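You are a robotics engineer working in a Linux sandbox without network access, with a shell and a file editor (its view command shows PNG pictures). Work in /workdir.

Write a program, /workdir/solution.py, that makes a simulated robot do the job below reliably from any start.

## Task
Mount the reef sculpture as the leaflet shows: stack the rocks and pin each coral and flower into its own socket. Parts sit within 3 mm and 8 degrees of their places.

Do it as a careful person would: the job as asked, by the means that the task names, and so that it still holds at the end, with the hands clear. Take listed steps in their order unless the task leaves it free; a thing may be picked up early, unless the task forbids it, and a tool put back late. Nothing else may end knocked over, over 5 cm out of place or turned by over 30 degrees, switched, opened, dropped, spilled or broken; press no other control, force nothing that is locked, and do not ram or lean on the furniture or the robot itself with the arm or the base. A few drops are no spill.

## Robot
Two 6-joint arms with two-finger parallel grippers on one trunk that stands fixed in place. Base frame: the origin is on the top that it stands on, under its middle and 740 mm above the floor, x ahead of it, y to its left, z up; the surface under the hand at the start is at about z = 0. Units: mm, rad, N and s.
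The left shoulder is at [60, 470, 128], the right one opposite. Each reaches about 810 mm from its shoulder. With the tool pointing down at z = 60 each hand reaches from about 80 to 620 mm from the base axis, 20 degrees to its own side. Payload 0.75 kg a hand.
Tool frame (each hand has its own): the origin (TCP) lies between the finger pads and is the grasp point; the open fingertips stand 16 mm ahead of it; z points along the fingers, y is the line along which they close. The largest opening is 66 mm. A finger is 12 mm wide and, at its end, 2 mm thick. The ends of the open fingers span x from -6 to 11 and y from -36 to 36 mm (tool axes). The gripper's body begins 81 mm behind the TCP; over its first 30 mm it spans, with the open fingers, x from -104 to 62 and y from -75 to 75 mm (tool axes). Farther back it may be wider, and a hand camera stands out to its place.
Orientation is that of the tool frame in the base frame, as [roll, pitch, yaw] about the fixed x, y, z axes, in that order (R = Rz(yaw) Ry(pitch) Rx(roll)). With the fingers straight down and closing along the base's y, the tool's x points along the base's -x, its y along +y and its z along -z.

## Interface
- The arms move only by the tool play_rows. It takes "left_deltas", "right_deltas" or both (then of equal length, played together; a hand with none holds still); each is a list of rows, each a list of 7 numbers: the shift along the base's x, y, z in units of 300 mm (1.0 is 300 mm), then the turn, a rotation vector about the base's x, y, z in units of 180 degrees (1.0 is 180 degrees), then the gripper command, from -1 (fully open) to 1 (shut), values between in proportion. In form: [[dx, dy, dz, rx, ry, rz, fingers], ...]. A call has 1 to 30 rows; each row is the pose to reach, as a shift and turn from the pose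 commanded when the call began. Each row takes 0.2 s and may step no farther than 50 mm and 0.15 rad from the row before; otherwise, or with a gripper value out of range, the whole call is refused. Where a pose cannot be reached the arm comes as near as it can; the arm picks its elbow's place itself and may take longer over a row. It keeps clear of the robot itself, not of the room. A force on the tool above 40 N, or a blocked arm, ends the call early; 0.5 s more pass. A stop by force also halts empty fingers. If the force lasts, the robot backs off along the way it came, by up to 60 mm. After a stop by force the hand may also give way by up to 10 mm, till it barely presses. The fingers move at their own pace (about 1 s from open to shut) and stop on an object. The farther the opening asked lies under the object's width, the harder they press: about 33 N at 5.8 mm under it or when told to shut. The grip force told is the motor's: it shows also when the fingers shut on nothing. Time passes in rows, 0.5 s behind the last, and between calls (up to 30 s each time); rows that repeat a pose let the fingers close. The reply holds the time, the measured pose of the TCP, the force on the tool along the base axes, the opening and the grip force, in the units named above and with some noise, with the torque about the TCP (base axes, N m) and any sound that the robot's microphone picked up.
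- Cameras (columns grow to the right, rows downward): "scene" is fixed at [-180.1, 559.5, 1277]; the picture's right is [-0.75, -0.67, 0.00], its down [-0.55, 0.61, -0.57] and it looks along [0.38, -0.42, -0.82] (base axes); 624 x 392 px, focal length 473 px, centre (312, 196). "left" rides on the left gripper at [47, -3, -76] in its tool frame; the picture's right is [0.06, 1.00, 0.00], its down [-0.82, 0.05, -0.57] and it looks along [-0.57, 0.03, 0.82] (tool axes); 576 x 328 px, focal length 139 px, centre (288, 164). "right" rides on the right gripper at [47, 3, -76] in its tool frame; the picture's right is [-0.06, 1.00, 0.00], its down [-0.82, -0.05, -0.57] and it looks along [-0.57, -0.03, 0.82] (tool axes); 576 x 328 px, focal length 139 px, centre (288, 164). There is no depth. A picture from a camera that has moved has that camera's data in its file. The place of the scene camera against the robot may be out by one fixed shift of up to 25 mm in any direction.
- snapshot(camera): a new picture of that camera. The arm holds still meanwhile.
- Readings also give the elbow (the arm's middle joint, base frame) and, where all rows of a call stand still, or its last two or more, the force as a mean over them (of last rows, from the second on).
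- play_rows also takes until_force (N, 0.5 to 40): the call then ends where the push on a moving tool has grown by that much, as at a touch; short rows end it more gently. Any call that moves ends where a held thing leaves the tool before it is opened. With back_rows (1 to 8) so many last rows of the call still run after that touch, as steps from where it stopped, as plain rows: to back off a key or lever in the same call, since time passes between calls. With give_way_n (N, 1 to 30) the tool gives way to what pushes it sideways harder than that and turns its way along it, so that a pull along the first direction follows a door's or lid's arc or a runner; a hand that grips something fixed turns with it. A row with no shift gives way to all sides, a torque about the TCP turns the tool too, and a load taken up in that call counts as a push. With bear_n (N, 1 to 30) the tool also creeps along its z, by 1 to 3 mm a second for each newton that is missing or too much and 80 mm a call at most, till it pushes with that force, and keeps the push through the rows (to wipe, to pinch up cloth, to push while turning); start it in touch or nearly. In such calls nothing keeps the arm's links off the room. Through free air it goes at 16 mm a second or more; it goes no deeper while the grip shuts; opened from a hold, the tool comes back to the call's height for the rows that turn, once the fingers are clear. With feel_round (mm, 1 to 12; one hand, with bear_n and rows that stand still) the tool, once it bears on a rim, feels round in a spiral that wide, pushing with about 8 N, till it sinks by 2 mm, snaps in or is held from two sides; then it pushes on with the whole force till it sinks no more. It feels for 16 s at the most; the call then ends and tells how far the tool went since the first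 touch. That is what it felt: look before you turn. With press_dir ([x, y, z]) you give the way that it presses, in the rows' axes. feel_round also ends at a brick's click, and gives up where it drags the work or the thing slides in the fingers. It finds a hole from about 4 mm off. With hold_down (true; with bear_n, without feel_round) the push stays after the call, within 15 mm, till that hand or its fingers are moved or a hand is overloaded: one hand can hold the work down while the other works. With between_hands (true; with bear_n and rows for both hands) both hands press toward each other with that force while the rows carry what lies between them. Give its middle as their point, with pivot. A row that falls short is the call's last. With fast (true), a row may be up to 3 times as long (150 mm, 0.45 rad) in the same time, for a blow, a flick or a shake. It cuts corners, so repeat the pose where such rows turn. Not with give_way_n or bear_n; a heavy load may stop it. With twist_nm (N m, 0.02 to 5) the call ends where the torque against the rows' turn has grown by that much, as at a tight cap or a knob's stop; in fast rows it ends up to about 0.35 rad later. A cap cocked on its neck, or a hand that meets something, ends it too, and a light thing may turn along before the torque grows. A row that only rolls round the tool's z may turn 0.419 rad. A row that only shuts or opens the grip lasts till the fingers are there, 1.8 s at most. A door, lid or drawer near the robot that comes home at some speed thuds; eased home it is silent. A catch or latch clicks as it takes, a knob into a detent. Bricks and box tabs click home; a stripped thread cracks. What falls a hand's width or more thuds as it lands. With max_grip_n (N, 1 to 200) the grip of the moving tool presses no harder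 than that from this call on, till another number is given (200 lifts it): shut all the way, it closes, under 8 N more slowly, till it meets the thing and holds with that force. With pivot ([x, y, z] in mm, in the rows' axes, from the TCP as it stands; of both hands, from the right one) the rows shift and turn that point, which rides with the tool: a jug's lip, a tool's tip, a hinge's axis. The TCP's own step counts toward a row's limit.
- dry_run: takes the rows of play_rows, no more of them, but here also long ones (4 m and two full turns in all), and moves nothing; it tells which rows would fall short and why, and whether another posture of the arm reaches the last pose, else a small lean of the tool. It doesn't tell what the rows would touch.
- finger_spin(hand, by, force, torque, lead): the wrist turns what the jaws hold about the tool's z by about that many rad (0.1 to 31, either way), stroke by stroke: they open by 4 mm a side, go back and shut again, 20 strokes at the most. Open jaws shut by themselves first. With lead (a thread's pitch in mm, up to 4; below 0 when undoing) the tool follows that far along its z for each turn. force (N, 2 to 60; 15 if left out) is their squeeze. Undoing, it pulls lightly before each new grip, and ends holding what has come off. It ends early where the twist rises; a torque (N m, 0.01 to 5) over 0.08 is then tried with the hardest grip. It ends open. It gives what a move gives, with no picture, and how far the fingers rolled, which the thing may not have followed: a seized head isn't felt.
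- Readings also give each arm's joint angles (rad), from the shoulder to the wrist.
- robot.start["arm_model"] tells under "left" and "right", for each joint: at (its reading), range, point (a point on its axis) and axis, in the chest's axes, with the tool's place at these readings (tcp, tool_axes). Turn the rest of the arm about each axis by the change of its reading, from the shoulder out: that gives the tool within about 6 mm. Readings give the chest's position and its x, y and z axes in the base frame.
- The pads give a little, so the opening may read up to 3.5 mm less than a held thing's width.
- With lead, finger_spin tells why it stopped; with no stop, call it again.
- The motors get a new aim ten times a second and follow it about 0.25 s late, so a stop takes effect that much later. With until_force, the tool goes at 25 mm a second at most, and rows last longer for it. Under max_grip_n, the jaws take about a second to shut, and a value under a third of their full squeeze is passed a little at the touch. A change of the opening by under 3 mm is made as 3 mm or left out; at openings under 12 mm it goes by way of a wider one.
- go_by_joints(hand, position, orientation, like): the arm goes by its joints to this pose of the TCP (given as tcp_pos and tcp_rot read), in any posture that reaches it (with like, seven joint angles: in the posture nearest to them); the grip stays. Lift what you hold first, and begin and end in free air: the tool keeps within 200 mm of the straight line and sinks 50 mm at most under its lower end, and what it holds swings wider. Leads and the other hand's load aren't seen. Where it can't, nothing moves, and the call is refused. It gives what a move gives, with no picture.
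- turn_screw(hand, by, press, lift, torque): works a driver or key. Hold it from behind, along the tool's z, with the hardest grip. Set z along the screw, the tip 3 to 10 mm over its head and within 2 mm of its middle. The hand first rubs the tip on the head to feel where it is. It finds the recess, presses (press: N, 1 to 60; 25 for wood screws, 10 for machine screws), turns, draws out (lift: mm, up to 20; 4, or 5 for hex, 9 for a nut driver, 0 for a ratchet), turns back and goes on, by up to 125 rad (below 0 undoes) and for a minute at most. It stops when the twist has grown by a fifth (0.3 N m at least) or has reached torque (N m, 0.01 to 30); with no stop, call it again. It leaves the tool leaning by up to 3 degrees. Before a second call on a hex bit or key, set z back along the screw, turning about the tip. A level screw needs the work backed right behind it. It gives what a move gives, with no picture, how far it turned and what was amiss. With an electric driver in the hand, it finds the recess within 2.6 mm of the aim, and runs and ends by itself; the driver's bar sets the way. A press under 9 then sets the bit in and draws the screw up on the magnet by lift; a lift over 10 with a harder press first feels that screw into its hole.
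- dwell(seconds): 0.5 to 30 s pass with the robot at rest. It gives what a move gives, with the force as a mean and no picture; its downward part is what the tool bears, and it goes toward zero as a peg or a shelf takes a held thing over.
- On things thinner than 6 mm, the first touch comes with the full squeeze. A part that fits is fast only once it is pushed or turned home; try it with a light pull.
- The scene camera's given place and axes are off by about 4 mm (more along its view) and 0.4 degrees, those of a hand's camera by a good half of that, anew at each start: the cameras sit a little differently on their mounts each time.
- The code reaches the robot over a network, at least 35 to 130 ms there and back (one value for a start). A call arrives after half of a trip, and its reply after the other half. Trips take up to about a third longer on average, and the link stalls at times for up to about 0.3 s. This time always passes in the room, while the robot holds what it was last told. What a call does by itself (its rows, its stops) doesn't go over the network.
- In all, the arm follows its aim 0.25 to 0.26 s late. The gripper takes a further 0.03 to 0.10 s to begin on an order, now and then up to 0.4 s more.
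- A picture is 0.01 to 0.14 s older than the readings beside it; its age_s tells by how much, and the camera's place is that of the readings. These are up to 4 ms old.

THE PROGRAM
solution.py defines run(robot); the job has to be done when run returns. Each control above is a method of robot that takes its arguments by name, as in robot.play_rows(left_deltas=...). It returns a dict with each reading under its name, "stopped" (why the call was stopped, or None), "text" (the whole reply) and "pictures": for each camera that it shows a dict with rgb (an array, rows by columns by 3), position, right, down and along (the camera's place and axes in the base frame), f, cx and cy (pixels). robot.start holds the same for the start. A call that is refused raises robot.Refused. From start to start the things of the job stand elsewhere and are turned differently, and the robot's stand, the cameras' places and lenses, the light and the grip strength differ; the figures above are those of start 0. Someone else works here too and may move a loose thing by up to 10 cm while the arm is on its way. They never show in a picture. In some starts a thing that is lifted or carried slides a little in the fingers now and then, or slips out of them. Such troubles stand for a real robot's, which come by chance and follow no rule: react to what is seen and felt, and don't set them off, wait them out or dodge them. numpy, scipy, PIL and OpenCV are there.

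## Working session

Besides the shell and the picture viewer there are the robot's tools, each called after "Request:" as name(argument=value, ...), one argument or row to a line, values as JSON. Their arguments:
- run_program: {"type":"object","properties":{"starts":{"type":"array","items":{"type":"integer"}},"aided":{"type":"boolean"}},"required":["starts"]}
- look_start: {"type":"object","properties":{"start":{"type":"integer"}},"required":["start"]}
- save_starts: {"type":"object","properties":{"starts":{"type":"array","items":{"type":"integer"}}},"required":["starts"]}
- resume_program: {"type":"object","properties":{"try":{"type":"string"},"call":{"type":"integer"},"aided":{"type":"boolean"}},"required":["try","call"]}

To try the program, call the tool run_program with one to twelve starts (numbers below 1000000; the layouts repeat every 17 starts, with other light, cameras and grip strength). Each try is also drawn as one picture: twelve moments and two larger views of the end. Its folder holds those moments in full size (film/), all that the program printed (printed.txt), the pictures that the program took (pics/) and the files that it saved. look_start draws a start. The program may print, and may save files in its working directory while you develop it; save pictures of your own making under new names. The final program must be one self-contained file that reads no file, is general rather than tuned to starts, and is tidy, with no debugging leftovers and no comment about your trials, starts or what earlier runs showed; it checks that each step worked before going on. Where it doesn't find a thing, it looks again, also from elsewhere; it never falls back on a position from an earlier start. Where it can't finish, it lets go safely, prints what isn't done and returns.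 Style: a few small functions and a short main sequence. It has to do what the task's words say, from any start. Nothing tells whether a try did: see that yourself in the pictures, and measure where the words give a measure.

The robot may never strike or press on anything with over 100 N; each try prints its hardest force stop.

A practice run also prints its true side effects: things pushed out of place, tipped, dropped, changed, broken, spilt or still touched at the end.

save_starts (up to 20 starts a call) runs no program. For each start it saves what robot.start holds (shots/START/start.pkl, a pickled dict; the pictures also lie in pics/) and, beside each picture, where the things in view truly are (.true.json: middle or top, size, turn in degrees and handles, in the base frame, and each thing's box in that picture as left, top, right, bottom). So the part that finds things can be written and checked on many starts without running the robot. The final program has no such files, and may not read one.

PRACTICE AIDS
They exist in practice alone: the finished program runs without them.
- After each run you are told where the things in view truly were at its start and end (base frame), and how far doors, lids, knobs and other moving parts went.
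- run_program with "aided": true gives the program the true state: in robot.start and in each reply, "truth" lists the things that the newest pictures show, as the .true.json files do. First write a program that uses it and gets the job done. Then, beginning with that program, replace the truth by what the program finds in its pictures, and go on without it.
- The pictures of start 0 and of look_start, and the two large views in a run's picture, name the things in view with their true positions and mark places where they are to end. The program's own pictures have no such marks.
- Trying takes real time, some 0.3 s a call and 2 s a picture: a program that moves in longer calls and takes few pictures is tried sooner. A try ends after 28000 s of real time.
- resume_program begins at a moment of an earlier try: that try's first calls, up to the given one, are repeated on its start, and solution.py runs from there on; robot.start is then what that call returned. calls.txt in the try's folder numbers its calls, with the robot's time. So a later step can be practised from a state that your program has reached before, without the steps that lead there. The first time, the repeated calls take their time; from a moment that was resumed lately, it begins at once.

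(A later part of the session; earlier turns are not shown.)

```bash
cd /workdir && cat src/30_find.py src/32_solid.py src/35_rock.py
```

```text
# ---------------------------------------------------------------- finding things by colour

TINTS = {"rose": "red", "coral": "red", "dahlia": "yellow", "frill": "green", "sponge": "blue", "lily": "white"}


def ramp(x, low, high):
    return np.clip((x - low) / (high - low), 0, 1)


def chroma(rgb, grey):
    """Redness, blueness and brightness as log ratios to the camera's grey."""
    level = np.log((rgb + np.float32(6)) / np.float32(grey + 6))
    return level[..., 0] - level[..., 1], level[..., 2] - level[..., 1], level[..., 1]


def tinted(rgb, grey, tint):
    """How far each pixel has this tint rather than that of wood or rock (0 to 1)."""
    red, blue, light = chroma(rgb, grey)
    purple = 0.75 * red + 0.66 * blue
    if tint == "red":
        return ramp(purple, 0.12, 0.36)
    if tint == "green":
        return ramp(np.minimum(0.05 - red, -purple), 0.06, 0.3)
    if tint == "blue":
        return ramp(np.minimum(blue, -red), 0.03, 0.25)
    if tint == "yellow":
        return ramp(np.minimum(-blue - 0.3 + 2 * np.minimum(red - 0.1, 0), -purple), 0.1, 0.34)
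    return ramp(np.hypot(red, blue), 0.14, 0.07) * ramp(light, -0.9, -0.6)


def standing_out(rgb, grey):
    """How far each pixel is paler, lighter or far darker than what lies behind it (0 to 1)."""
    (red, blue, light), behind = chroma(rgb, grey), chroma(cv2.medianBlur(rgb, 41), grey)
    paler = 1 - (np.hypot(red, blue) + 0.03) / (np.hypot(*behind[:2]) + 0.03)
    shade = np.maximum(ramp(light - behind[2], 0.2, 0.5), ramp(behind[2] - light, 0.6, 0.95))
    return np.maximum(ramp(paler, 0.22, 0.5), shade) * ramp(paler, -0.9, -0.4)


def brassy(rgb, grey):
    """How far each pixel belongs to something narrow and brass-coloured (0 to 1)."""
    narrow = cv2.morphologyEx(np.log(rgb[..., 2] + np.float32(25)), cv2.MORPH_BLACKHAT, np.ones((8, 8)))
    red, blue, _ = chroma(rgb, grey)
    return ramp(narrow, 0.1, 0.4) * ramp(-blue, 0.15, 0.4) * ramp(red, -0.05, 0.05) * ramp(red, 0.75, 0.55)


def blobs(view, tint):
    """Ray, angular width and pinkness of each whole patch of this tint."""
    mask = (tinted(view.rgb, view.arm.grey, tint) > 0.5).astype(np.uint8)
    count, label = cv2.connectedComponents(cv2.morphologyEx(mask, cv2.MORPH_CLOSE, np.ones((3, 3))))
    cut = set(label[cv2.erode(view.clear, np.ones((3, 3)), borderValue=0) == 0])
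    area = np.bincount(label.ravel())
    for k in range(1, count):
        if k not in cut and 20 < area[k] < 6000:
            rows, columns = np.nonzero(label == k)
            rays = view.rays(np.c_[columns, rows])
            weight = (rays @ view.sight[:, 2]) ** 3 / view.focal ** 2
            red, blue, _ = chroma(view.rgb[rows, columns], view.arm.grey)
            yield unit(weight @ rays), 2 * np.sqrt(weight.sum() / np.pi), np.median(blue[red >= np.median(red)])


def coloured_spots(views, least=3):
    """Kind and place of each small coloured thing on which enough pictures agree."""
    spots = []
    for tint in dict.fromkeys(TINTS.values()):
        seen = [(k, *blob) for k, view in enumerate(views) for blob in blobs(view, tint)]
        if len(seen) < 2:
            continue
        owner, rays, widths, pinkness = map(np.array, zip(*seen))
        eyes = np.array([v.eye for v in views])[owner]
        a, b = np.nonzero((owner[:, None] < owner) & (rays @ rays.T < 0.98)
                          & (abs(((eyes[:, None] - eyes) * unit(np.cross(rays[:, None], rays) + 1e-9)).sum(2)) < 5))
        if len(a) == 0:
            continue
        both = np.r_[a, b]
        points = crossings(eyes[both], rays[both], np.tile(np.arange(len(a)), 2), np.ones(len(both)))
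        points = points[((points > [-60, -660, 0]) & (points < [780, 660, 330])).all(1)]
        depth = points @ rays.T - (eyes * rays).sum(1)
        off = norm(points[:, None] - eyes - depth[..., None] * rays, axis=2)
        votes = (off < 7) * (depth * widths > 14) * (depth * widths < 48) * (1 - off / 14)
        while len(points) and (votes > 0).sum(1).max() >= least:
            best = (votes.sum(1) * ((votes > 0).sum(1) >= least)).argmax()
            k = np.flatnonzero(votes[best])
            place = crossings(eyes[k], rays[k], 0 * k, depth[best, k] ** -2.0)[0]
            kind = next(name for name in TINTS if TINTS[name] == tint)
            spots.append(("coral" if tint == "red" and np.median(pinkness[k]) < 0.04 else kind, place, len(k)))
            votes[:, (off[best] < 18) & (depth[best] > 0)] = 0
    return spots


# ---------------------------------------------------------------- room that things take up

class Solid:
    """A box under a point, its upright edges rounded."""

    def __init__(self, top, axes, half, height, rounding=0.0):
        self.centre, self.axes = np.asarray(top) - axes[:, 2] * height / 2, axes
        self.half, self.rounding = np.r_[half, height / 2], rounding

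    def gap(self, points):
        out = abs((points - self.centre) @ self.axes) - self.half
        x, y = out[..., 0] + self.rounding, out[..., 1] + self.rounding
        side = np.hypot(np.maximum(x, 0), np.maximum(y, 0)) + np.minimum(np.maximum(x, y), 0) - self.rounding
        return np.where((side > 0) & (out[..., 2] > 0), np.hypot(side, out[..., 2]), np.maximum(side, out[..., 2]))

    def rim(self):
        """Points along its upper and lower edge."""
        way = np.c_[AROUND[::2], 0 * AROUND[::2, 0]]
        points = np.sign(way) * (self.half - self.rounding) + way * self.rounding
        return self.centre + np.vstack([points + self.half * UP, points - self.half * UP]) @ self.axes.T


def column(top, axes, radius, height):
    return Solid(top, axes, (radius, radius), height, radius)


def ground_under(solids, point):
    """The height of the highest top below a point."""
    drop = point - np.arange(0, point[2] + 30, 0.25)[:, None] * UP
    return drop[(np.min([s.gap(drop) for s in solids], 0) <= 0).argmax(), 2]


AROUND = np.array([[np.cos(a), np.sin(a)] for a in np.arange(32) * np.pi / 16])
PAD = np.array([1.0, 0.0, 7.0])    # where the fingers take hold, in the tool frame


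class Thing:
    """A rock or a part, with its pose."""
    place, axes, mounted = None, np.eye(3), False

    def at(self, point):
        return self.place + point @ self.axes.T

    @property
    def pose(self):
        return self.place, self.axes

    @pose.setter
    def pose(self, pose):
        self.place, self.axes = pose

    def moved(self, pose):
        other = copy(self)
        other.pose = pose
        return other

    @staticmethod
    def hold(yaw, pitch, height):
        """Its pose in the tool frame when it is gripped from this side and at this height."""
        axes = tool(yaw, pitch).T
        return PAD - axes[:, 2] * height, axes


def within(frame, pose):
    """A pose as seen from a frame."""
    return (pose[0] - frame[0]) @ frame[1], frame[1].T @ pose[1]


def beyond(frame, pose):
    """Undoes within."""
    return frame[0] + frame[1] @ pose[0], frame[1] @ pose[1]


def holder(pose, hold):
    """The tool's pose that puts a held thing at this pose."""
    axes = pose[1] @ hold[1].T
    return pose[0] - axes @ hold[0], axes


# ---------------------------------------------------------------- finding rocks by their socket rings

def mirrored(*corners):
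    return np.array(sorted({(x * a, y * b, 0.0) for x, y in corners for a in (1, -1) for b in (1, -1)}))


class Rock(Thing):
    """Its pose is that of the middle of its top."""
    turns = [0.0]

    def holds(self):
        return [self.hold(yaw * DEG, pitch * DEG, self.grip) for yaw in range(0, 360, 15) for pitch in (10, 20, 30, 38)]

    def solids(self):
        return [Solid(self.place, self.axes, self.half, self.height, min(self.half))]

    def middle(self):
        return self.place

    def refit(self, scene, views, spread):
        """Refines its pose; tells whether it is there."""
        return fit_rings(views, self, spread) >= min(2, len(self.sockets))


class Base(Rock):
    name, half, height = "base", (104, 126), BASE_TOP - PLATE_TOP
    sockets = mirrored((0, 111), (52.9, 90), (85.6, 34.3))
    label = np.array([-99, -110, -height])

    def solids(self):
        return super().solids() + [Solid(self.at(-self.height * UP), self.axes, (113, 137), PLATE_TOP),
                                   Solid(self.at(12 * UP), self.axes, (6, 40), 12, 6)]


class MiddleRock(Rock):
    """Gripped by the dowel on its top; sits on the two pins of the base."""
    name, half, height, width, grip, entry = "middle rock", (62, 78), MIDDLE_HEIGHT, 24, 13.5, 12.0
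    sockets = mirrored((0, 64.1), (43.8, 35.8))

    def solids(self):
        return super().solids() + [column(self.at(18 * UP), self.axes, 11, 18)]


class PeakRock(Rock):
    name, half, height, width, grip, entry = "peak rock", (27, 27), 37.0, 54, -13.0, 18.0
    sockets = np.zeros((1, 3))


def in_range(view, plane, reach):
    """The slices of a level grid that lie within this reach of a camera."""
    return tuple(slice(*np.searchsorted(line, [at - reach, at + reach]))
                 for line, at in ((plane[:, 0, 0], view.eye[0]), (plane[0, :, 1], view.eye[1])))


def ring_likeness(views, plane):
    """How much each point of a level grid looks like the middle of a dark-centred ring."""
    step = norm(plane[1, 0] - plane[0, 0])
    x, y, _ = grid(0, step * round(9 / step), step).T
    radius = np.hypot(x, y)
    inner = ramp(radius, 6.4, 5.6) + 1.5 * ramp(radius, 3.4, 2.6)
    around = [ramp(radius, 6.6, 7.2) * ramp(radius, 9.0, 8.4) * side for side in
              (x >= abs(y), -x >= abs(y), y >= abs(x), -y >= abs(x))]
    total, weights = np.zeros(plane.shape[:2]), np.zeros(plane.shape[:2])
    for view in views:
        near = in_range(view, plane, 240)
        distance = norm(plane[near] - view.eye, axis=2)
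        weight = ramp((view.eye[2] - plane[0, 0, 2]) / distance, 0.35, 0.7) * ramp(distance, 330, 130)
        if weight.any():
            colours, seen = view.sample(plane[near])
            blue = np.log(colours[..., 2] + np.float32(25))
            middle, *rim = (cv2.filter2D(blue, -1, k / k.sum()) for k in (inner, *around))
            weight *= cv2.erode(seen.astype(np.uint8), (radius < 6.5).astype(np.uint8))
            total[near] += weight * np.clip(np.min(rim, 0) - middle, -0.1, 0.8)
            weights[near] += weight
    return total / (weights + 0.02)


def ring_near(views, guess, reach=4.0):
    """The middle of the ring near this point, or None."""
    plane = grid(guess, reach + 9, 0.5)
    score = ring_likeness(views, plane)[18:-18, 18:-18]
    i, j = np.unravel_index(score.argmax(), score.shape)
    if score[i, j] < 0.15 or not np.pad(score, 2)[i:i + 5, j:j + 5].all():
        return None
    weight = np.maximum(score - 0.7 * score[i, j], 0)
    return np.tensordot(weight, plane[18:-18, 18:-18], 2) / weight.sum()


def overhead(views, plane, measure):
    """The mean of a measure of colour at each point of a level grid, over the pictures from above it."""
    total, count = np.zeros(plane.shape[:2]), np.zeros(plane.shape[:2])
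    for view in views:
        reach = 1.5 * (view.eye[2] - plane[0, 0, 2])
        near = in_range(view, plane, reach)
        if plane[near].size:
            colours, seen = view.sample(plane[near])
            seen &= norm(plane[near][..., :2] - view.eye[:2], axis=2) < reach
            total[near] += seen * measure(colours, view.arm.grey)
            count[near] += seen
    return total / np.maximum(count, 1)


def best_layout(score, plane, marks, yaws, signs=None):
    """Mean score, place and axes where this layout of marks lies best on a map."""
    step = norm(plane[1, 0] - plane[0, 0])
    signs = np.ones(len(marks)) if signs is None else signs
    rim = int(norm(marks, axis=1).max() / step) + 2
    score = np.pad(np.float32(score), rim, "edge")
    best = (-1.0, None, None)
    for yaw in yaws:
        steps = np.rint(marks @ rot_z(yaw).T / step).astype(int)
        mean = sum(score[rim + i:i - rim, rim + j:j - rim] * float(s) for (i, j, _), s in zip(steps, signs)) / len(steps)
        i, j = np.unravel_index(mean.argmax(), mean.shape)
        if mean[i, j] > best[0]:
            best = mean[i, j], plane[i, j], rot_z(yaw)
    return best


def fit_rings(views, rock, spread):
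    """Refines a rock's pose, given the spread of its shift and turn.  Returns how many rings agree."""
    reach = max(4.0, np.round(2.5 * spread[:3, :3].max()))
    seen = [(k, view.eye, ring_near([view], rock.at(s), reach)) for view in views for k, s in enumerate(rock.sockets)]
    seen = [(k, eye, unit(ring - eye)) for k, eye, ring in seen if ring is not None]
    if not seen:
        return 0
    which, eyes, rays = map(np.array, zip(*seen))

    def pose(x):
        shift, turn = (spread @ x).reshape(2, 3)
        return rock.place + shift, turned(turn) @ rock.axes

    def misfit(x):
        place, axes = pose(x)
        return np.cross(place + rock.sockets[which] @ axes.T - eyes, rays).ravel()

    x = adjust(lambda x: misfit(x) / 0.3, 6, start=adjust(lambda x: misfit(x) / 2, 6, 3))
    agreeing = len(set(which[norm(misfit(x).reshape(-1, 3), axis=1) < 1.2]))
    rock.place, rock.axes = pose(x)
    return agreeing


def table_map(height, step):
    return grid([360, 0, height], (400, 620), step)


def find_rock(views, rock, floors, spots=(), taken=()):
    """Searches the table for a rock on one of these floors; a mounted part counts as a ring.  Returns the rings seen."""
    found = []
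    for floor in floors:
        plane = table_map(floor + rock.height, 1.0)
        score = cv2.dilate(np.clip(ring_likeness(views, plane), 0, 0.3), np.ones((3, 3)))[::2, ::2]
        plane = plane[::2, ::2]
        if len(rock.sockets) == 1:
            stone = overhead(views, plane, lambda rgb, grey: tinted(rgb, grey, "white"))
            score *= ramp(cv2.blur(stone, (17, 17)), 0.2, 0.6)
        for _, place, _ in spots:
            if 5 < place[2] - plane[0, 0, 2] < 30:
                score = np.maximum(score, 0.25 * ramp(norm(plane[..., :2] - place[:2], axis=2), 10, 0))
        for ring in taken:
            score[norm(plane - ring, axis=2) < 24] = 0
        yaws = np.arange(-90, 90, 1.0) * DEG if len(rock.sockets) > 1 else [0.0]
        found.append(best_layout(cv2.GaussianBlur(score, (0, 0), 0.6), plane, rock.sockets, yaws))
        if found[-1][0] > 0.26:
            break
    score, place, axes = max(found, key=lambda f: f[0])
    if score < 0.12:
        raise Trouble(f"the {rock.name} is not in sight")
    rock.pose = place, axes
    rings = fit_rings(views, rock, np.diag([2, 2, 1, 0.004, 0.004, 0.02]))
    note(rock.name, [round(float(f[0]), 2) for f in found], rock.place, turn_of(rock.axes) / DEG, rings)  #D
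    return rings
```

```bash
cd /workdir && cat src/40_part.py src/50_scene.py
```

```text
# ---------------------------------------------------------------- finding the pose of a part by its outline

PIN = 13.0
COLLAR = np.array([[PIN, 7.5], [21.0, 7.5]])
# Height, where the wide part of the head begins, its width, where it is gripped and the tilts at which it can lie.
SIZES = {"rose": (34, 22, 32, 31, (58, 90)), "dahlia": (38, 22, 32, 32, (58, 90)), "coral": (41, 32, 32, 37.5, (66,)),
         "frill": (39, 30, 32, 36, (64,)), "sponge": (50, 35, 32, 44, (68, 90)), "lily": (38, 22, 36, 31, (54, 90))}
# The look of a head: how ragged its edge and how dense it is, then height and radius of three circles around it.
HEADS = {"rose": (2.4, 0.9, 22, 7.8, 25.8, 15, 29.1, 12.2), "dahlia": (2.7, 1, 22, 8.1, 25.5, 13.2, 34.1, 9.1),
         "coral": (5.5, 0.9, 22, 6.3, 30.4, 10.5, 34.2, 10.2), "frill": (2.6, 1, 23.8, 6.9, 31, 15.7, 36.5, 10.8),
         "sponge": (3.5, 1, 22.5, 9.3, 35.3, 15.4, 42.2, 12), "lily": (6.3, 0.8, 22.6, 6.2, 29.8, 10.4, 37.2, 14.7)}
PATCH = grid(0, 33, 1.2)[..., :2]


class Part(Thing):
    """A coral or flower; its pose is that of the tip of its pin, with z towards its head."""
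    turns = np.arange(0, 360, 10) * DEG
    entry = PIN
    rolled = False    # whether it may have rolled since it was last seen

    def __init__(self, kind, place, axes):
        self.name, self.place, self.axes = kind, place, axes
        self.height, self.neck, self.width, self.grip, self.rest_tilts = SIZES[kind]

    def holds(self):
        """The first seven suit a socket best; the last are for a part that stands on its head."""
        pitches = (12, 21, 30, 36, 42, 50, 60, 0, -15, -30, 70, 80, 90, 100, 115, -45, -60, -75, -90, -110)
        return ([self.hold(0, pitch * DEG, self.grip) for pitch in pitches]
                + [self.hold(0, pitch * DEG, self.height - 13) for pitch in (140, 150, 165, 180, -165, -150, -140)])

    def solids(self):
        return [column(self.at(self.height * UP), self.axes, self.width / 2, self.height - self.neck),
                column(self.at(self.neck * UP), self.axes, 8.5, self.neck - PIN),
                column(self.at(PIN * UP), self.axes, 3, PIN)] + [column(self.middle() + 18 * UP, np.eye(3), 60, 40)] * self.rolled

    def middle(self):
        return self.at((self.height + 17) / 2 * UP)

    def refit(self, scene, views, spread):
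        """Refines its pose; tells whether it is there."""
        outlines, before = scene.outlines(views, self), self.pose
        agreement = fit_outlines(outlines, self, spread, (4, 4)) if outlines else 0.0
        note("      fit", self.name, agreement, within(before, self.pose)[0], turn_of(within(before, self.pose)[1]) / DEG)  #D
        return agreement > 0.4


class Outline:
    """The tint and brass around a part in one picture, and what the part should look like there."""

    def __init__(self, view, part, ground, others, rocks):
        self.eye, self.range, self.ground = view.eye, norm(part.middle() - view.eye), ground
        self.ragged, self.dense, self.head = *HEADS[part.name][:2], np.reshape(HEADS[part.name][2:], (3, 2))
        centre = part.at(0.55 * part.height * UP)
        along = unit(centre - view.eye)
        across = unit(np.cross(along, part.axes[:, 2] + [1e-3, 0, 0]))
        self.frame, self.depth = np.column_stack([across, np.cross(along, across), along]), norm(centre - view.eye)
        self.blur = 0.5 + self.range / 160
        colours, seen = view.sample(centre + PATCH @ self.frame[:, :2].T)
        seen &= self.beside(others) > 0
        tint, plain = tinted(colours, view.arm.grey, TINTS[part.name]), self.beside([])
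        if part.name == "lily":    # as pale as the rocks; before them, and between the fingers, only its pin tells
            tint, plain = standing_out(colours, view.arm.grey), self.beside(rocks)
            if view.arm.held is part:
                seen, plain = seen & (self.beside([column(part.at(14 * UP), part.axes, 8, 18)]) == 0), 0 * plain
        self.shown = np.maximum(tint * plain, brassy(colours, view.arm.grey))[seen]
        self.plain, self.reach = plain[seen], np.float32(AROUND @ PATCH[seen].T)

    def beside(self, solids):
        """Which pixels these solids leave free."""
        free = np.ones(PATCH.shape[:2], np.uint8)
        for solid in solids:
            local = (solid.rim() - self.eye) @ self.frame
            at = (local[:, :2] / np.maximum(local[:, 2:], 10) * self.depth - PATCH[0, 0]) / 1.2
            cv2.fillConvexPoly(free, cv2.convexHull(at[:, ::-1].astype(np.int32)), 0)
        return free

    def cover(self, tip, axis, circles, blur):
        local = (tip + circles[:, :1] * axis - self.eye) @ self.frame
        spans = circles[:, 1:] * np.sqrt(np.maximum(1 - (AROUND @ (axis @ self.frame[:, :2])) ** 2, 1e-4))
        bounds = ((local[:, :2] @ AROUND.T + spans) * self.depth / local[:, 2:]).max(0)
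        return 0.5 - 0.5 * np.tanh((self.reach - np.float32(bounds)[:, None]).max(0) * (1.5 / blur))

    def drawn(self, tip, axis):
        body = np.maximum(self.cover(tip, axis, COLLAR, self.blur),
                          self.dense * self.cover(tip, axis, self.head, np.hypot(self.blur, self.ragged)))
        bare = max(self.ground - tip[2], 0)
        if bare > PIN - 2:
            return body * self.plain
        pin = self.cover(tip, axis, np.array([[bare, 1.2], [bare + 2, 2.9], [PIN, 2.9]]), self.blur)
        return body * self.plain + 0.8 * pin * (1 - body)

    def trust(self, tip, axis):
        """The collar and pin have a plain shape; a head's edge counts for less."""
        head = self.cover(tip, axis, self.head[1:] + [0, self.ragged + 2], 2.0)
        return (2.0 - head * (2.0 - min(2.4 / self.ragged, 1.0))) / self.blur


def fit_outlines(outlines, part, spread, rounds=(3, 3)):
    """Refines a part's pose, given the spread of its shift and turn.  Returns the share of its outline that agrees."""
    lever = (part.neck + part.height) / 2
    pivot, axes = part.at(lever * UP), part.axes

    def pose(x):
        now = turned(spread[3:, 3:] @ x[3:]) @ axes
        return pivot + spread[:3, :3] @ x[:3] - now[:, 2] * lever, now

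    def misfit(x):
        tip, now = pose(x)
        return np.concatenate([o.drawn(tip, now[:, 2]) - o.shown for o in outlines]) * trust

    x = np.zeros(6)
    trust = np.concatenate([np.full(len(o.shown), 1.0 / o.blur) for o in outlines])
    for count in rounds:
        x = adjust(misfit, 6, count, x)
        part.pose = pose(x)
        trust = np.concatenate([o.trust(part.place, part.axes[:, 2]) for o in outlines])
    drawn = np.concatenate([o.drawn(part.place, part.axes[:, 2]) / o.blur for o in outlines])
    shown = np.concatenate([o.shown / o.blur for o in outlines])
    return drawn @ shown / (drawn @ drawn + shown @ shown - drawn @ shown + 1e-6)


def outlines_of(views, part, fixed, rocks, parts):
    """The part's outlines in those of the pictures that have it in plain sight, nearest first."""
    found, ground = [], ground_under(fixed, part.middle())
    for view in sorted(views, key=lambda v: norm(v.eye - part.middle())):
        sight_line = np.linspace(part.at(19 * UP), view.eye, 40)[1:]
        if view.sample(grid(part.middle(), 8, 4))[1].all() and all(s.gap(sight_line).min() > 0 for s in fixed):
            hiding = [o.solids()[0] for o in parts if o is not part and norm(o.place - part.place) < 150 and (
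                TINTS[o.name] in (TINTS[part.name], "yellow") or norm(o.middle() - view.eye) < norm(part.middle() - view.eye))]
            outline = Outline(view, part, ground, hiding, rocks)
            found += [outline] if outline.shown.size > 120 else []
        if len(found) == 5 or (len(found) >= 3 and found[-1].range > 260):
            break
    return found


def is_covered(views, socket):
    """Whether close pictures show neither a socket's ring nor a pin that stands out of it."""
    close = [view for view in views if norm(view.eye - socket) < 200 and view.sample(grid(socket, 9, 3))[1].all()]
    rings = [ring_likeness([view], grid(socket, 13, 0.5))[18:-18, 18:-18].max() for view in close]
    pins = [brassy(view.sample(grid(socket + 3 * UP, 18, 1.2))[0], view.arm.grey)[11:-11, 11:-11].mean() for view in close]
    note("      covered", np.array(rings) * 100, np.array(pins) * 100)  #D
    return sum(rings) < 0.28 * np.count_nonzero(rings) and np.mean(pins) < 0.08


def resting_poses(part, middle, ground):
    """The ways in which a part can rest with its middle about here."""
    ways = [(0.0, 0.0, ground - PIN)] * int(ground > 5) + [(0.0, 0.0, ground), (0.0, np.pi, ground + part.height)]
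    for yaw, tilt in product(range(0, 360, 30), part.rest_tilts):
        ways.append((yaw * DEG, tilt * DEG, ground + (part.width / 2 if tilt == 90 else 2.5)))
    for yaw, tilt, height in ways:
        axes = rot_z(yaw) @ rot_y(tilt)
        tip = middle - axes[:, 2] * (part.height + 17) / 2
        if abs(tip[2] - height) < 12:
            yield np.r_[tip[:2], height], axes


def at_rest(thing, shift):
    """The spread of a resting thing's pose.  A part that lies may also turn on the table."""
    turn = 0.02 if isinstance(thing, Rock) else 0.25 * (abs(thing.axes[2, 2]) < 0.9)
    return np.diag([shift, shift, 0.3, 0.003, 0.003, turn])


def identify(outlines, part, ground):
    """Finds how a part rests, from a rough idea of its middle.  Returns the share of tint that agrees."""
    def tried(pose, rounds):
        part.pose = pose
        level = abs(part.axes[2, 2]) < 0.1    # rarer than lying on the pin
        return fit_outlines(outlines, part, at_rest(part, 5), rounds) - 0.035 * level, part.pose

    def best(trials, count):
        return sorted(trials, key=lambda t: -t[0])[:count]

    poses = list(resting_poses(part, part.middle(), ground))
    if not poses or not outlines:
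        return 0.0
    rough = best([tried(pose, (1,)) for pose in poses], 6)
    trials = best([tried(pose, (2, 3)) for _, pose in rough], 6)
    note("   ", part.name, [(round(a, 2), round(np.arccos(p[1][2, 2]) / DEG)) for a, p in trials[:4]]) if outlines[0].range < 150 else 0  #D
    agreement, part.pose = trials[0]
    return agreement


# ---------------------------------------------------------------- what is where

# Places to look from: x, distance from the middle, z, and the tool's yaw towards the middle and pitch.
LOOKOUTS = [
    (180, 200, 170, 30, -20), (180, 160, 170, 0, -20), (140, 200, 170, -30, -20), (260, 240, 170, -90, -20),
    (330, 450, 170, -70, 30), (400, 330, 170, -45, 35), (280, 0, 200, 20, 40), (300, 60, 190, 10, 12),
    (430, 230, 190, 20, 30), (340, 120, 180, 70, 25), (380, 40, 190, 100, 15), (380, 150, 190, 110, 35),
    (270, 330, 170, 130, 15), (220, 360, 170, 150, -20), (220, 480, 170, 120, -20), (220, 480, 170, 90, -20),
    (460, 440, 170, 90, -20), (460, 440, 170, 120, -20), (540, 360, 170, 150, -20), (580, 440, 170, 90, -20),
    (620, 400, 200, 30, 20), (620, 400, 200, 0, 20), (540, 400, 170, -60, -20), (470, 430, 200, -10, 28)]


class Seat:
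    """Where a thing of one kind belongs on a rock."""

    def __init__(self, name, rock, point):
        self.name, self.rock, self.point = name, rock, point
        self.thing = self.chosen = None    # what sits in it, and what was last taken for it
        self.misses = self.lays = 0

    @property
    def pose(self):
        return self.rock.at(self.point), self.rock.axes


class Scene:
    def __init__(self, robot):
        self.arms = [Arm(robot, side) for side in ("left", "right")]
        self.rocks = self.base, self.middle, self.peak = Base(), MiddleRock(), PeakRock()
        self.seats = [Seat(top.name, below, top.height * UP) for below, top in zip(self.rocks, self.rocks[1:])]
        self.parts, self.boards, self.leaflet = [], [], []
        self.surveys = 0
        self.fresh = False    # whether the table was surveyed since a thing was last taken
        self.furniture = [Solid([340, 0, TABLE_TOP], np.eye(3), (900, 900), 200), column(1300 * UP, np.eye(3), 50, 1300)]
        self.furniture += self.feet()

    def feet(self):
        return [column(np.r_[(arm.shoulder + arm.errors[6:9])[:2], z], np.eye(3), r, z)
                for arm in self.arms for r, z in ((108, 22), (72, 170))]

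    def things(self):
        held = [arm.held for arm in self.arms]
        return [t for t in [*self.rocks, *self.parts] if t.place is not None and t not in held]

    def solids(self, *without):
        return self.furniture + self.boards + self.leaflet + [s for t in self.things() if t not in without for s in t.solids()]

    def outlines(self, views, part):
        rocks = [t.solids()[0] for t in self.things() if isinstance(t, Rock)]
        parts = [t for t in self.things() if isinstance(t, Part)]
        return outlines_of(views, part, self.furniture[:1] + self.boards + self.leaflet + rocks, rocks, parts)

    def identify(self, views, part):
        ground = ground_under(self.solids(*self.parts), part.middle())
        return identify(self.outlines(views, part), part, ground)

    def move_with(self, rock, before):
        """What is mounted on a rock follows it from the pose that it had."""
        for seat in self.seats:
            if seat.rock is rock and seat.thing:
                was = seat.thing.pose
                seat.thing.pose = beyond(rock.pose, within(before, was))
                self.move_with(seat.thing, was)

    def learn_kit(self, views):
        """Finds what stays as it is: the arms' errors, the cameras' colours and the plan."""
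        calibrate(self.arms, views)
        np.save("cal.npy", [arm.errors for arm in self.arms])  #D
        self.furniture[2:] = self.feet()
        find_rock(views, self.base, [PLATE_TOP])
        for arm in self.arms:
            samples = [v.sample(grid(self.base.place, 25, 5)) for v in views if v.arm is arm]
            arm.grey = np.median(np.vstack([rgb[seen] for rgb, seen in samples]), 0)
        sockets = [(rock, socket) for rock in self.rocks for socket in rock.sockets]
        self.leaflet, kinds = read_leaflet(views, coloured_spots(views), np.array([s for _, s in sockets]))
        self.seats[2:] = [Seat(kind, rock, socket - PIN * UP) for kind, (rock, socket) in zip(kinds, sockets)]

    def locate_base(self, views, spots):
        before = self.base.pose
        rings = find_rock(views, self.base, [PLATE_TOP], spots)
        gold = [overhead(views, grid(self.base.at(self.base.label * [s, s, 1]), 9, 3),
                         lambda rgb, grey: tinted(rgb, grey, "yellow")).mean() for s in (1, -1)]
        if gold[1] > gold[0] + 0.05:
            self.base.axes = self.base.axes @ rot_z(np.pi)
        if rings < 4 and norm(self.base.at(Base.sockets) - before[0] - Base.sockets @ before[1].T, axis=1).max() < 6:
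            self.base.pose = before
        self.move_with(self.base, before)

    def locate_rocks(self, views):
        for k, rock in enumerate(self.rocks):
            if k and not rock.mounted:
                floors = [BOARD_TOP, TABLE_TOP] + [below.place[2] for below in self.rocks[:k]]
                find_rock(views, rock, floors, taken=[below.at(s) for below in self.rocks[:k] for s in below.sockets])

    def locate_parts(self, views, spots):
        self.parts = [t for t in self.parts if t.mounted or t not in self.things()]
        fixed, found = self.solids(*self.parts), []
        for kind, place, votes in sorted(spots, key=lambda s: -s[2]):
            height = place[2] - ground_under(fixed, place + 10 * UP)
            if (-3 < height < 45 and norm(place - self.base.at(self.base.label)) > 12
                    and all(s.gap(place) > 6 for s in self.leaflet + self.furniture[1:])
                    and all(norm(t.middle() - place) > 20 for t in self.things() if isinstance(t, Part))):
                found.append(Part(kind, place - Part(kind, np.zeros(3), np.eye(3)).middle(), np.eye(3)))
                self.parts.append(found[-1])
        agreement = {part: self.identify(views, part) for part in found}
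        for part in sorted(found, key=agreement.get):
            wanted = sum(seat.name == part.name for seat in self.seats)
            note(part.name, part.place, round(np.arccos(part.axes[2, 2]) / DEG), round(heading(part.axes[:, 2]) / DEG), agreement[part])  #D
            if agreement[part] < 0.2 or sum(t.name == part.name for t in self.parts) > wanted:
                note("   dropped")  #D
                self.parts.remove(part)

    def locate(self, views):
        """Finds everything anew; while a hand is full, only the base."""
        if not self.leaflet:
            self.learn_kit(views)
        spots = coloured_spots(views)
        self.locate_base(views, spots)
        if not any(arm.held for arm in self.arms):
            self.boards = find_boards(views, self.furniture[1:])
            self.locate_rocks(views)
            self.locate_parts(views, spots)
```

```bash
cd /workdir && cat src/60_plan.py
```

```text
# ---------------------------------------------------------------- keeping clear

# Balls that fill the hand, in the tool frame: x, y, z and radius.  Finger balls are for a shut gripper.
FINGER_BALLS = np.array([(1 + x * (5.5 + 0.34 * d), side * y, 16 - d, 0.03 * d) for d in (0, 5, 10, 16, 23, 32, 46, 65)
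                         for x in (-1, 0, 1) for y in (0.01 + 0.07 * d, 2 + 0.41 * d) for side in (-1, 1)])
BODY_BALLS = np.array([(x, y, -84, 16) for x in (-7, 7) for y in range(-66, 67, 22)] + [
    (52, 0, -82, 15), (30, 0, -85, 10), (-85, -10, -116, 30), (-85, 10, -116, 30), (-50, 0, -125, 18),
    (0, 0, -120, 34), (0, 0, -160, 48), (0, 0, -200, 50)])
ENOUGH = 7.0


def hand_balls(opening):
    return np.vstack([FINGER_BALLS + np.sign(FINGER_BALLS) * [0, opening / 2, 0, 0], BODY_BALLS])


def balls_of(arm):
    """The hand as it is, with what it carries."""
    balls = hand_balls(max(arm.width, arm.opening))
    for solid in arm.held.moved(arm.hold).solids() if arm.held else []:
        balls = np.vstack([balls, np.pad(solid.rim(), [(0, 0), (0, 1)])])
    return balls


def hidden(solids, point, eyes, margin):
    """Whether the solids that do not bear a point hide it from each of these eyes."""
    lines = np.linspace(point, eyes, 50)[1:]
    return np.any([(solid.gap(lines) < margin).any(0) for solid in solids if solid.gap(point) > margin + 1], 0)


def clearance(arm, stations, balls, solids, enough=ENOUGH):
    """The least gap between the solids and the hand or forearm, at each of these readings."""
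    points = []
    for q in stations:
        place, axes = arm.pose(q)
        forearm = (rot_z(q[0] + arm.errors[0]) @ rot_y(q[1] + q[2]))[:, 2]
        points.append(place + np.vstack([balls[:, :3] @ axes.T, -HAND * axes[:, 2] - np.outer([60, 120, 180, 240], forearm)]))
    points, radii = np.array(points), np.r_[balls[:, 3], 45, 45, 45, 45]
    gaps = np.full(len(points), enough)
    for solid in solids:
        near = solid.gap(points[:, 0]) < 430
        if near.any():
            gaps[near] = np.minimum(gaps[near], (solid.gap(points[near]) - radii).min(1))
    return gaps


def strain(q):
    """How awkward a posture is, on the scale of a clearance."""
    ends = 3 * ramp(q[2], 0.85, 0.55) + 5 * ramp(q[2], 0.62, 0.4) + 5 * ramp(np.minimum(q - LOWEST, HIGHEST - q).min(), 0.1, 0)
    cramped = 2 * ramp(q[4], 0.5, 0.25) + (6 * ramp(legroom(q), 16, -3) if q[2] > 2.2 else 0)
    return ends + cramped + 0.6 * abs(q[3]) + 0.25 * abs(q[5]) - 0.4 * q[2]


def rate(arm, poses, balls, solids, rise=35.0):
    """How good each pose of the tool is, to be come to from above."""
    scores = np.full(len(poses), -np.inf)
    stations = {k: arm.joints(*pose) for k, pose in enumerate(poses) if pose[1][2, 2] < -0.3}
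    stations = {k: q for k, q in stations.items() if allowed(q) and allowed(arm.joints(poses[k][0] + rise * UP, poses[k][1]))}
    if stations:
        for (k, q), gap in zip(stations.items(), clearance(arm, stations.values(), balls, solids)):
            if gap > -3:
                tight = max(3 - gap, 0) + 10 * (gap < 0.3)
                scores[k] = gap - tight - strain(q) - 15 * abs(poses[k][1][2, 1]) - 4 * arm.has_failed(q)
    return scores


def raised(arm, q, rise, pull=0.0):
    """Readings that have the tool higher up and pulled in, and nearer still where the arm is too short."""
    place, axes = arm.pose(q)
    high = arm.joints(place + rise * UP - pull * rot_z(q[0])[:, 0], axes)
    stretch = max(BEND + 0.35 - high[2], 0)
    return np.clip(high + [0, -stretch / 2, stretch, 0, 0, 0], LOWEST + 0.01, HIGHEST - 0.01)


def route(scene, arm, goal):
    """Readings that lead to the goal over everything on the table."""
    balls, solids = balls_of(arm), scene.solids()

    def room(*stations):
        points = [np.linspace(a, b, int(max(norm(arm.pose(a)[0] - arm.pose(b)[0]), 250 * abs(a - b).max()) / 12) + 2)
                  for a, b in zip(stations, stations[1:])]
        points = np.vstack(points)
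        feet = min(legroom(q) if q[2] > 2.2 else 20 for q in points)
        return min(clearance(arm, points, balls, solids, 20.0).min(), feet + 10)

    def ways_out(q):
        ways = [[raised(arm, q, rise)] for rise in (20, 60, 100, 150, 210)]
        ways += [[raised(arm, q, rise), raised(arm, q, rise + 60, pull)] for rise in (60, 150) for pull in (140, -90)]
        least = min(room(q, q), 6) - 3
        return [way for way in ways if room(q, *way) >= least] or ways[:3]

    if room(arm.q, goal) >= 18:
        return [goal]
    hub = arm.joints([290, 250 * arm.sign, 280], tool(-0.7 * arm.sign, 0))
    pairs = sorted(product(enumerate(ways_out(arm.q)), enumerate(ways_out(goal))), key=lambda p: p[0][0] + p[1][0])
    best = -np.inf, None
    for via, ((_, out), (_, back)) in product(([], [hub]), pairs):
        best = max(best, (room(out[-1], *via, back[-1]), out + via + back[::-1] + [goal]), key=lambda way: way[0])
        if best[0] >= 18:
            break
    if best[0] > 1:
        return best[1]
    raise Trouble(f"the {arm.side} arm finds no free way")


# ---------------------------------------------------------------- choosing grips

OPEN_BY, RELEASE_BY = 14.0, 9.0    # how much wider than a thing the fingers are before and after they hold it


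def best_of(scores, choices):
    k = int(np.argmax(scores))
    return scores[k], choices[k]


def plan_pick(scene, arm, thing, hold, pose):
    """Score, opening and pose (turned about its axis, if it is round) with which to take a thing."""
    turns = [(pose[0], pose[1] @ rot_z(turn)) for turn in thing.turns]
    openings = np.minimum(thing.width + np.array([OPEN_BY, OPEN_BY / 2]), WIDE)
    wide, narrow = (rate(arm, [holder(p, hold) for p in turns], hand_balls(w), scene.solids(thing)) for w in openings)
    return best_of(np.r_[wide, narrow - 4], list(product(openings, turns)))


def plan_seat(scene, arm, thing, hold, seat):
    """Score, turn about the seat's axis and the height above the seat at which to let go."""
    place, axes = seat.pose
    lean = np.degrees(np.arctan2(-hold[1][0, 2], -hold[1][2, 2]))
    part = isinstance(thing, Part)
    if part and not -35 < lean < 66:
        return -np.inf, None
    ways = list(product(thing.turns, (0.0, 3.0, 6.0) if part else (0.0,)))
    poses = [holder((place + short * UP, axes @ rot_z(turn)), hold) for turn, short in ways]
    scores = rate(arm, poses, hand_balls(min(thing.width + RELEASE_BY, WIDE)), scene.solids(thing), 45.0)
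    blind = 0.06 * abs(lean - 38) + 6 * ramp(lean, 10, -5)    # from behind, the camera sees neither pin nor socket
    return best_of(scores - [0.5 * short for _, short in ways] - blind * part, ways)


def laid(part, spot, yaw, tilt):
    """The pose of a part that touches the table at this tilt, its neck over a spot."""
    axes = rot_z(yaw * DEG) @ rot_y(tilt * DEG)
    lowest = min(solid.rim()[:, 2].min() for solid in Part(part.name, np.zeros(3), axes).solids())
    return np.r_[(spot - part.neck * axes[:, 2])[:2], TABLE_TOP - lowest], axes


def resting_places(scene, part, seat):
    """Scores, spots and headings on the table from which a part can go straight into its seat."""
    solids = scene.solids(part)
    spots = grid([260, 0, 12], (160, 500), 20).reshape(-1, 3)
    room = np.min([solid.gap(spots) for solid in solids[1:]], 0)
    chosen = []
    for spot in sorted(spots[room > 45], key=lambda spot: abs(spot[1]) + 0.3 * abs(spot[0] - 150)):
        if len(chosen) < 9 and all(norm(spot - other) > 55 for other in chosen):
            chosen.append(spot)
    rests = list(product(chosen, range(0, 360, 20)))
    grips = [(plan_seat(scene, arm, part, hold, seat)[0], arm, hold) for arm in scene.arms for hold in part.holds()[:7]]
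    scores = np.full(len(rests), np.inf)
    for tilt in part.rest_tilts:
        poses, best = [laid(part, *rest, tilt) for rest in rests], np.full(len(rests), -np.inf)
        for onward, arm, hold in grips:
            if onward > -np.inf:
                taking = rate(arm, [holder(pose, hold) for pose in poses], hand_balls(part.width + OPEN_BY), solids)
                best = np.maximum(best, np.minimum(onward, taking))
        scores = np.minimum(scores, best if tilt == part.rest_tilts[0] else np.maximum(best, scores - 4))
    return [(scores[k], rests[k]) for k in np.argsort(-scores)[:60] if scores[k] > -np.inf]


def plan_lay(scene, arm, part, hold, rests):
    """Score and pose in which to let go of a part."""
    if not rests:
        return -np.inf, None
    ways = list(product(rests, (part.rest_tilts[0], 80, 100, 180)))
    poses = [laid(part, *rest, tilt) for (_, rest), tilt in ways]
    onward = [score - 0.03 * (tilt - part.rest_tilts[0]) - 8 * (tilt == 180) for (score, _), tilt in ways]
    laying = rate(arm, [holder(pose, hold) for pose in poses], hand_balls(part.width + OPEN_BY), scene.solids(part))
    return best_of(np.minimum(laying, onward) + 0.2 * np.maximum(laying, onward) - 1, poses)


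def plan_grip(scene, thing, seat):
    """The arm, hold, opening and pose with which to take a thing: for its seat, or else for laying it down better."""
    picks = [(*plan_pick(scene, arm, thing, hold, thing.pose), arm, hold) for arm in scene.arms for hold in thing.holds()]
    picks = [pick for pick in picks if pick[0] > -np.inf]
    if not picks:
        raise Trouble(f"the {thing.name} cannot be gripped where it is")
    onward = [plan_seat(scene, arm, thing, hold, seat)[0] for _, _, arm, hold in picks]
    if isinstance(thing, Part) and max(min(a, pick[0]) for a, pick in zip(onward, picks)) < 3:
        rests = resting_places(scene, thing, seat)
        onward = [max(a, plan_lay(scene, arm, thing, hold, rests)[0] - 2 - 2 * seat.lays)
                  for a, (_, _, arm, hold) in zip(onward, picks)]
    score, (_, (opening, pose), arm, hold) = best_of([min(a, pick[0]) + 0.3 * max(a, pick[0]) for a, pick in zip(onward, picks)], picks)
    note("grip", thing.name, arm.side, "score", score, "pick", _, "hold", np.degrees(np.arctan2(-hold[1][0, 2], -hold[1][2, 2])), opening)  #D
    if score == -np.inf:
        raise Trouble(f"no grip brings the {thing.name} to its place")
    return arm, hold, opening, pose


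def plan_looks(scene, arm, thing, count):
    """Readings for close pictures of a thing from sides that differ."""
    point = thing.middle()
    poses = [(point - axes @ [28, 0, depth], axes) for depth in (55, 85) for yaw in range(0, 360, 20)
             for axes in [tool(yaw * DEG, pitch * DEG) for pitch in (-35, -10, 15, 40, 60)]]
    stations = [q for q in (arm.joints(*pose) for pose in poses) if allowed(q) and not arm.has_failed(q)]
    if not stations:
        return []
    stations = np.array(stations)[clearance(arm, stations, hand_balls(WIDE), scene.solids(), 20.0) > 15]
    eyes = np.array([beyond(arm.pose(q), arm.lens())[0] for q in stations]).reshape(-1, 3)
    plain = ~hidden(scene.solids(thing), point, eyes, 2)
    stations, eyes = stations[plain], eyes[plain]
    sides = unit(eyes - point)
    merit = -0.07 * np.array([strain(q) for q in stations]) - norm(eyes - point, axis=1) / 400
    merit -= 0.4 * abs(sides @ thing.axes[:, 2]) * isinstance(thing, Part)
    chosen, apart, last = [], np.full(len(stations), 0.9), arm.q
    while len(chosen) < count and len(stations) and apart.max() > 0.25:
        k = np.argmax(np.where(apart > 0.25, merit + apart - 0.12 * abs(stations - last).max(1), -np.inf))
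        apart = np.minimum(apart, norm(sides - sides[k], axis=1))
        chosen.append(last := stations[k])
    return chosen
```

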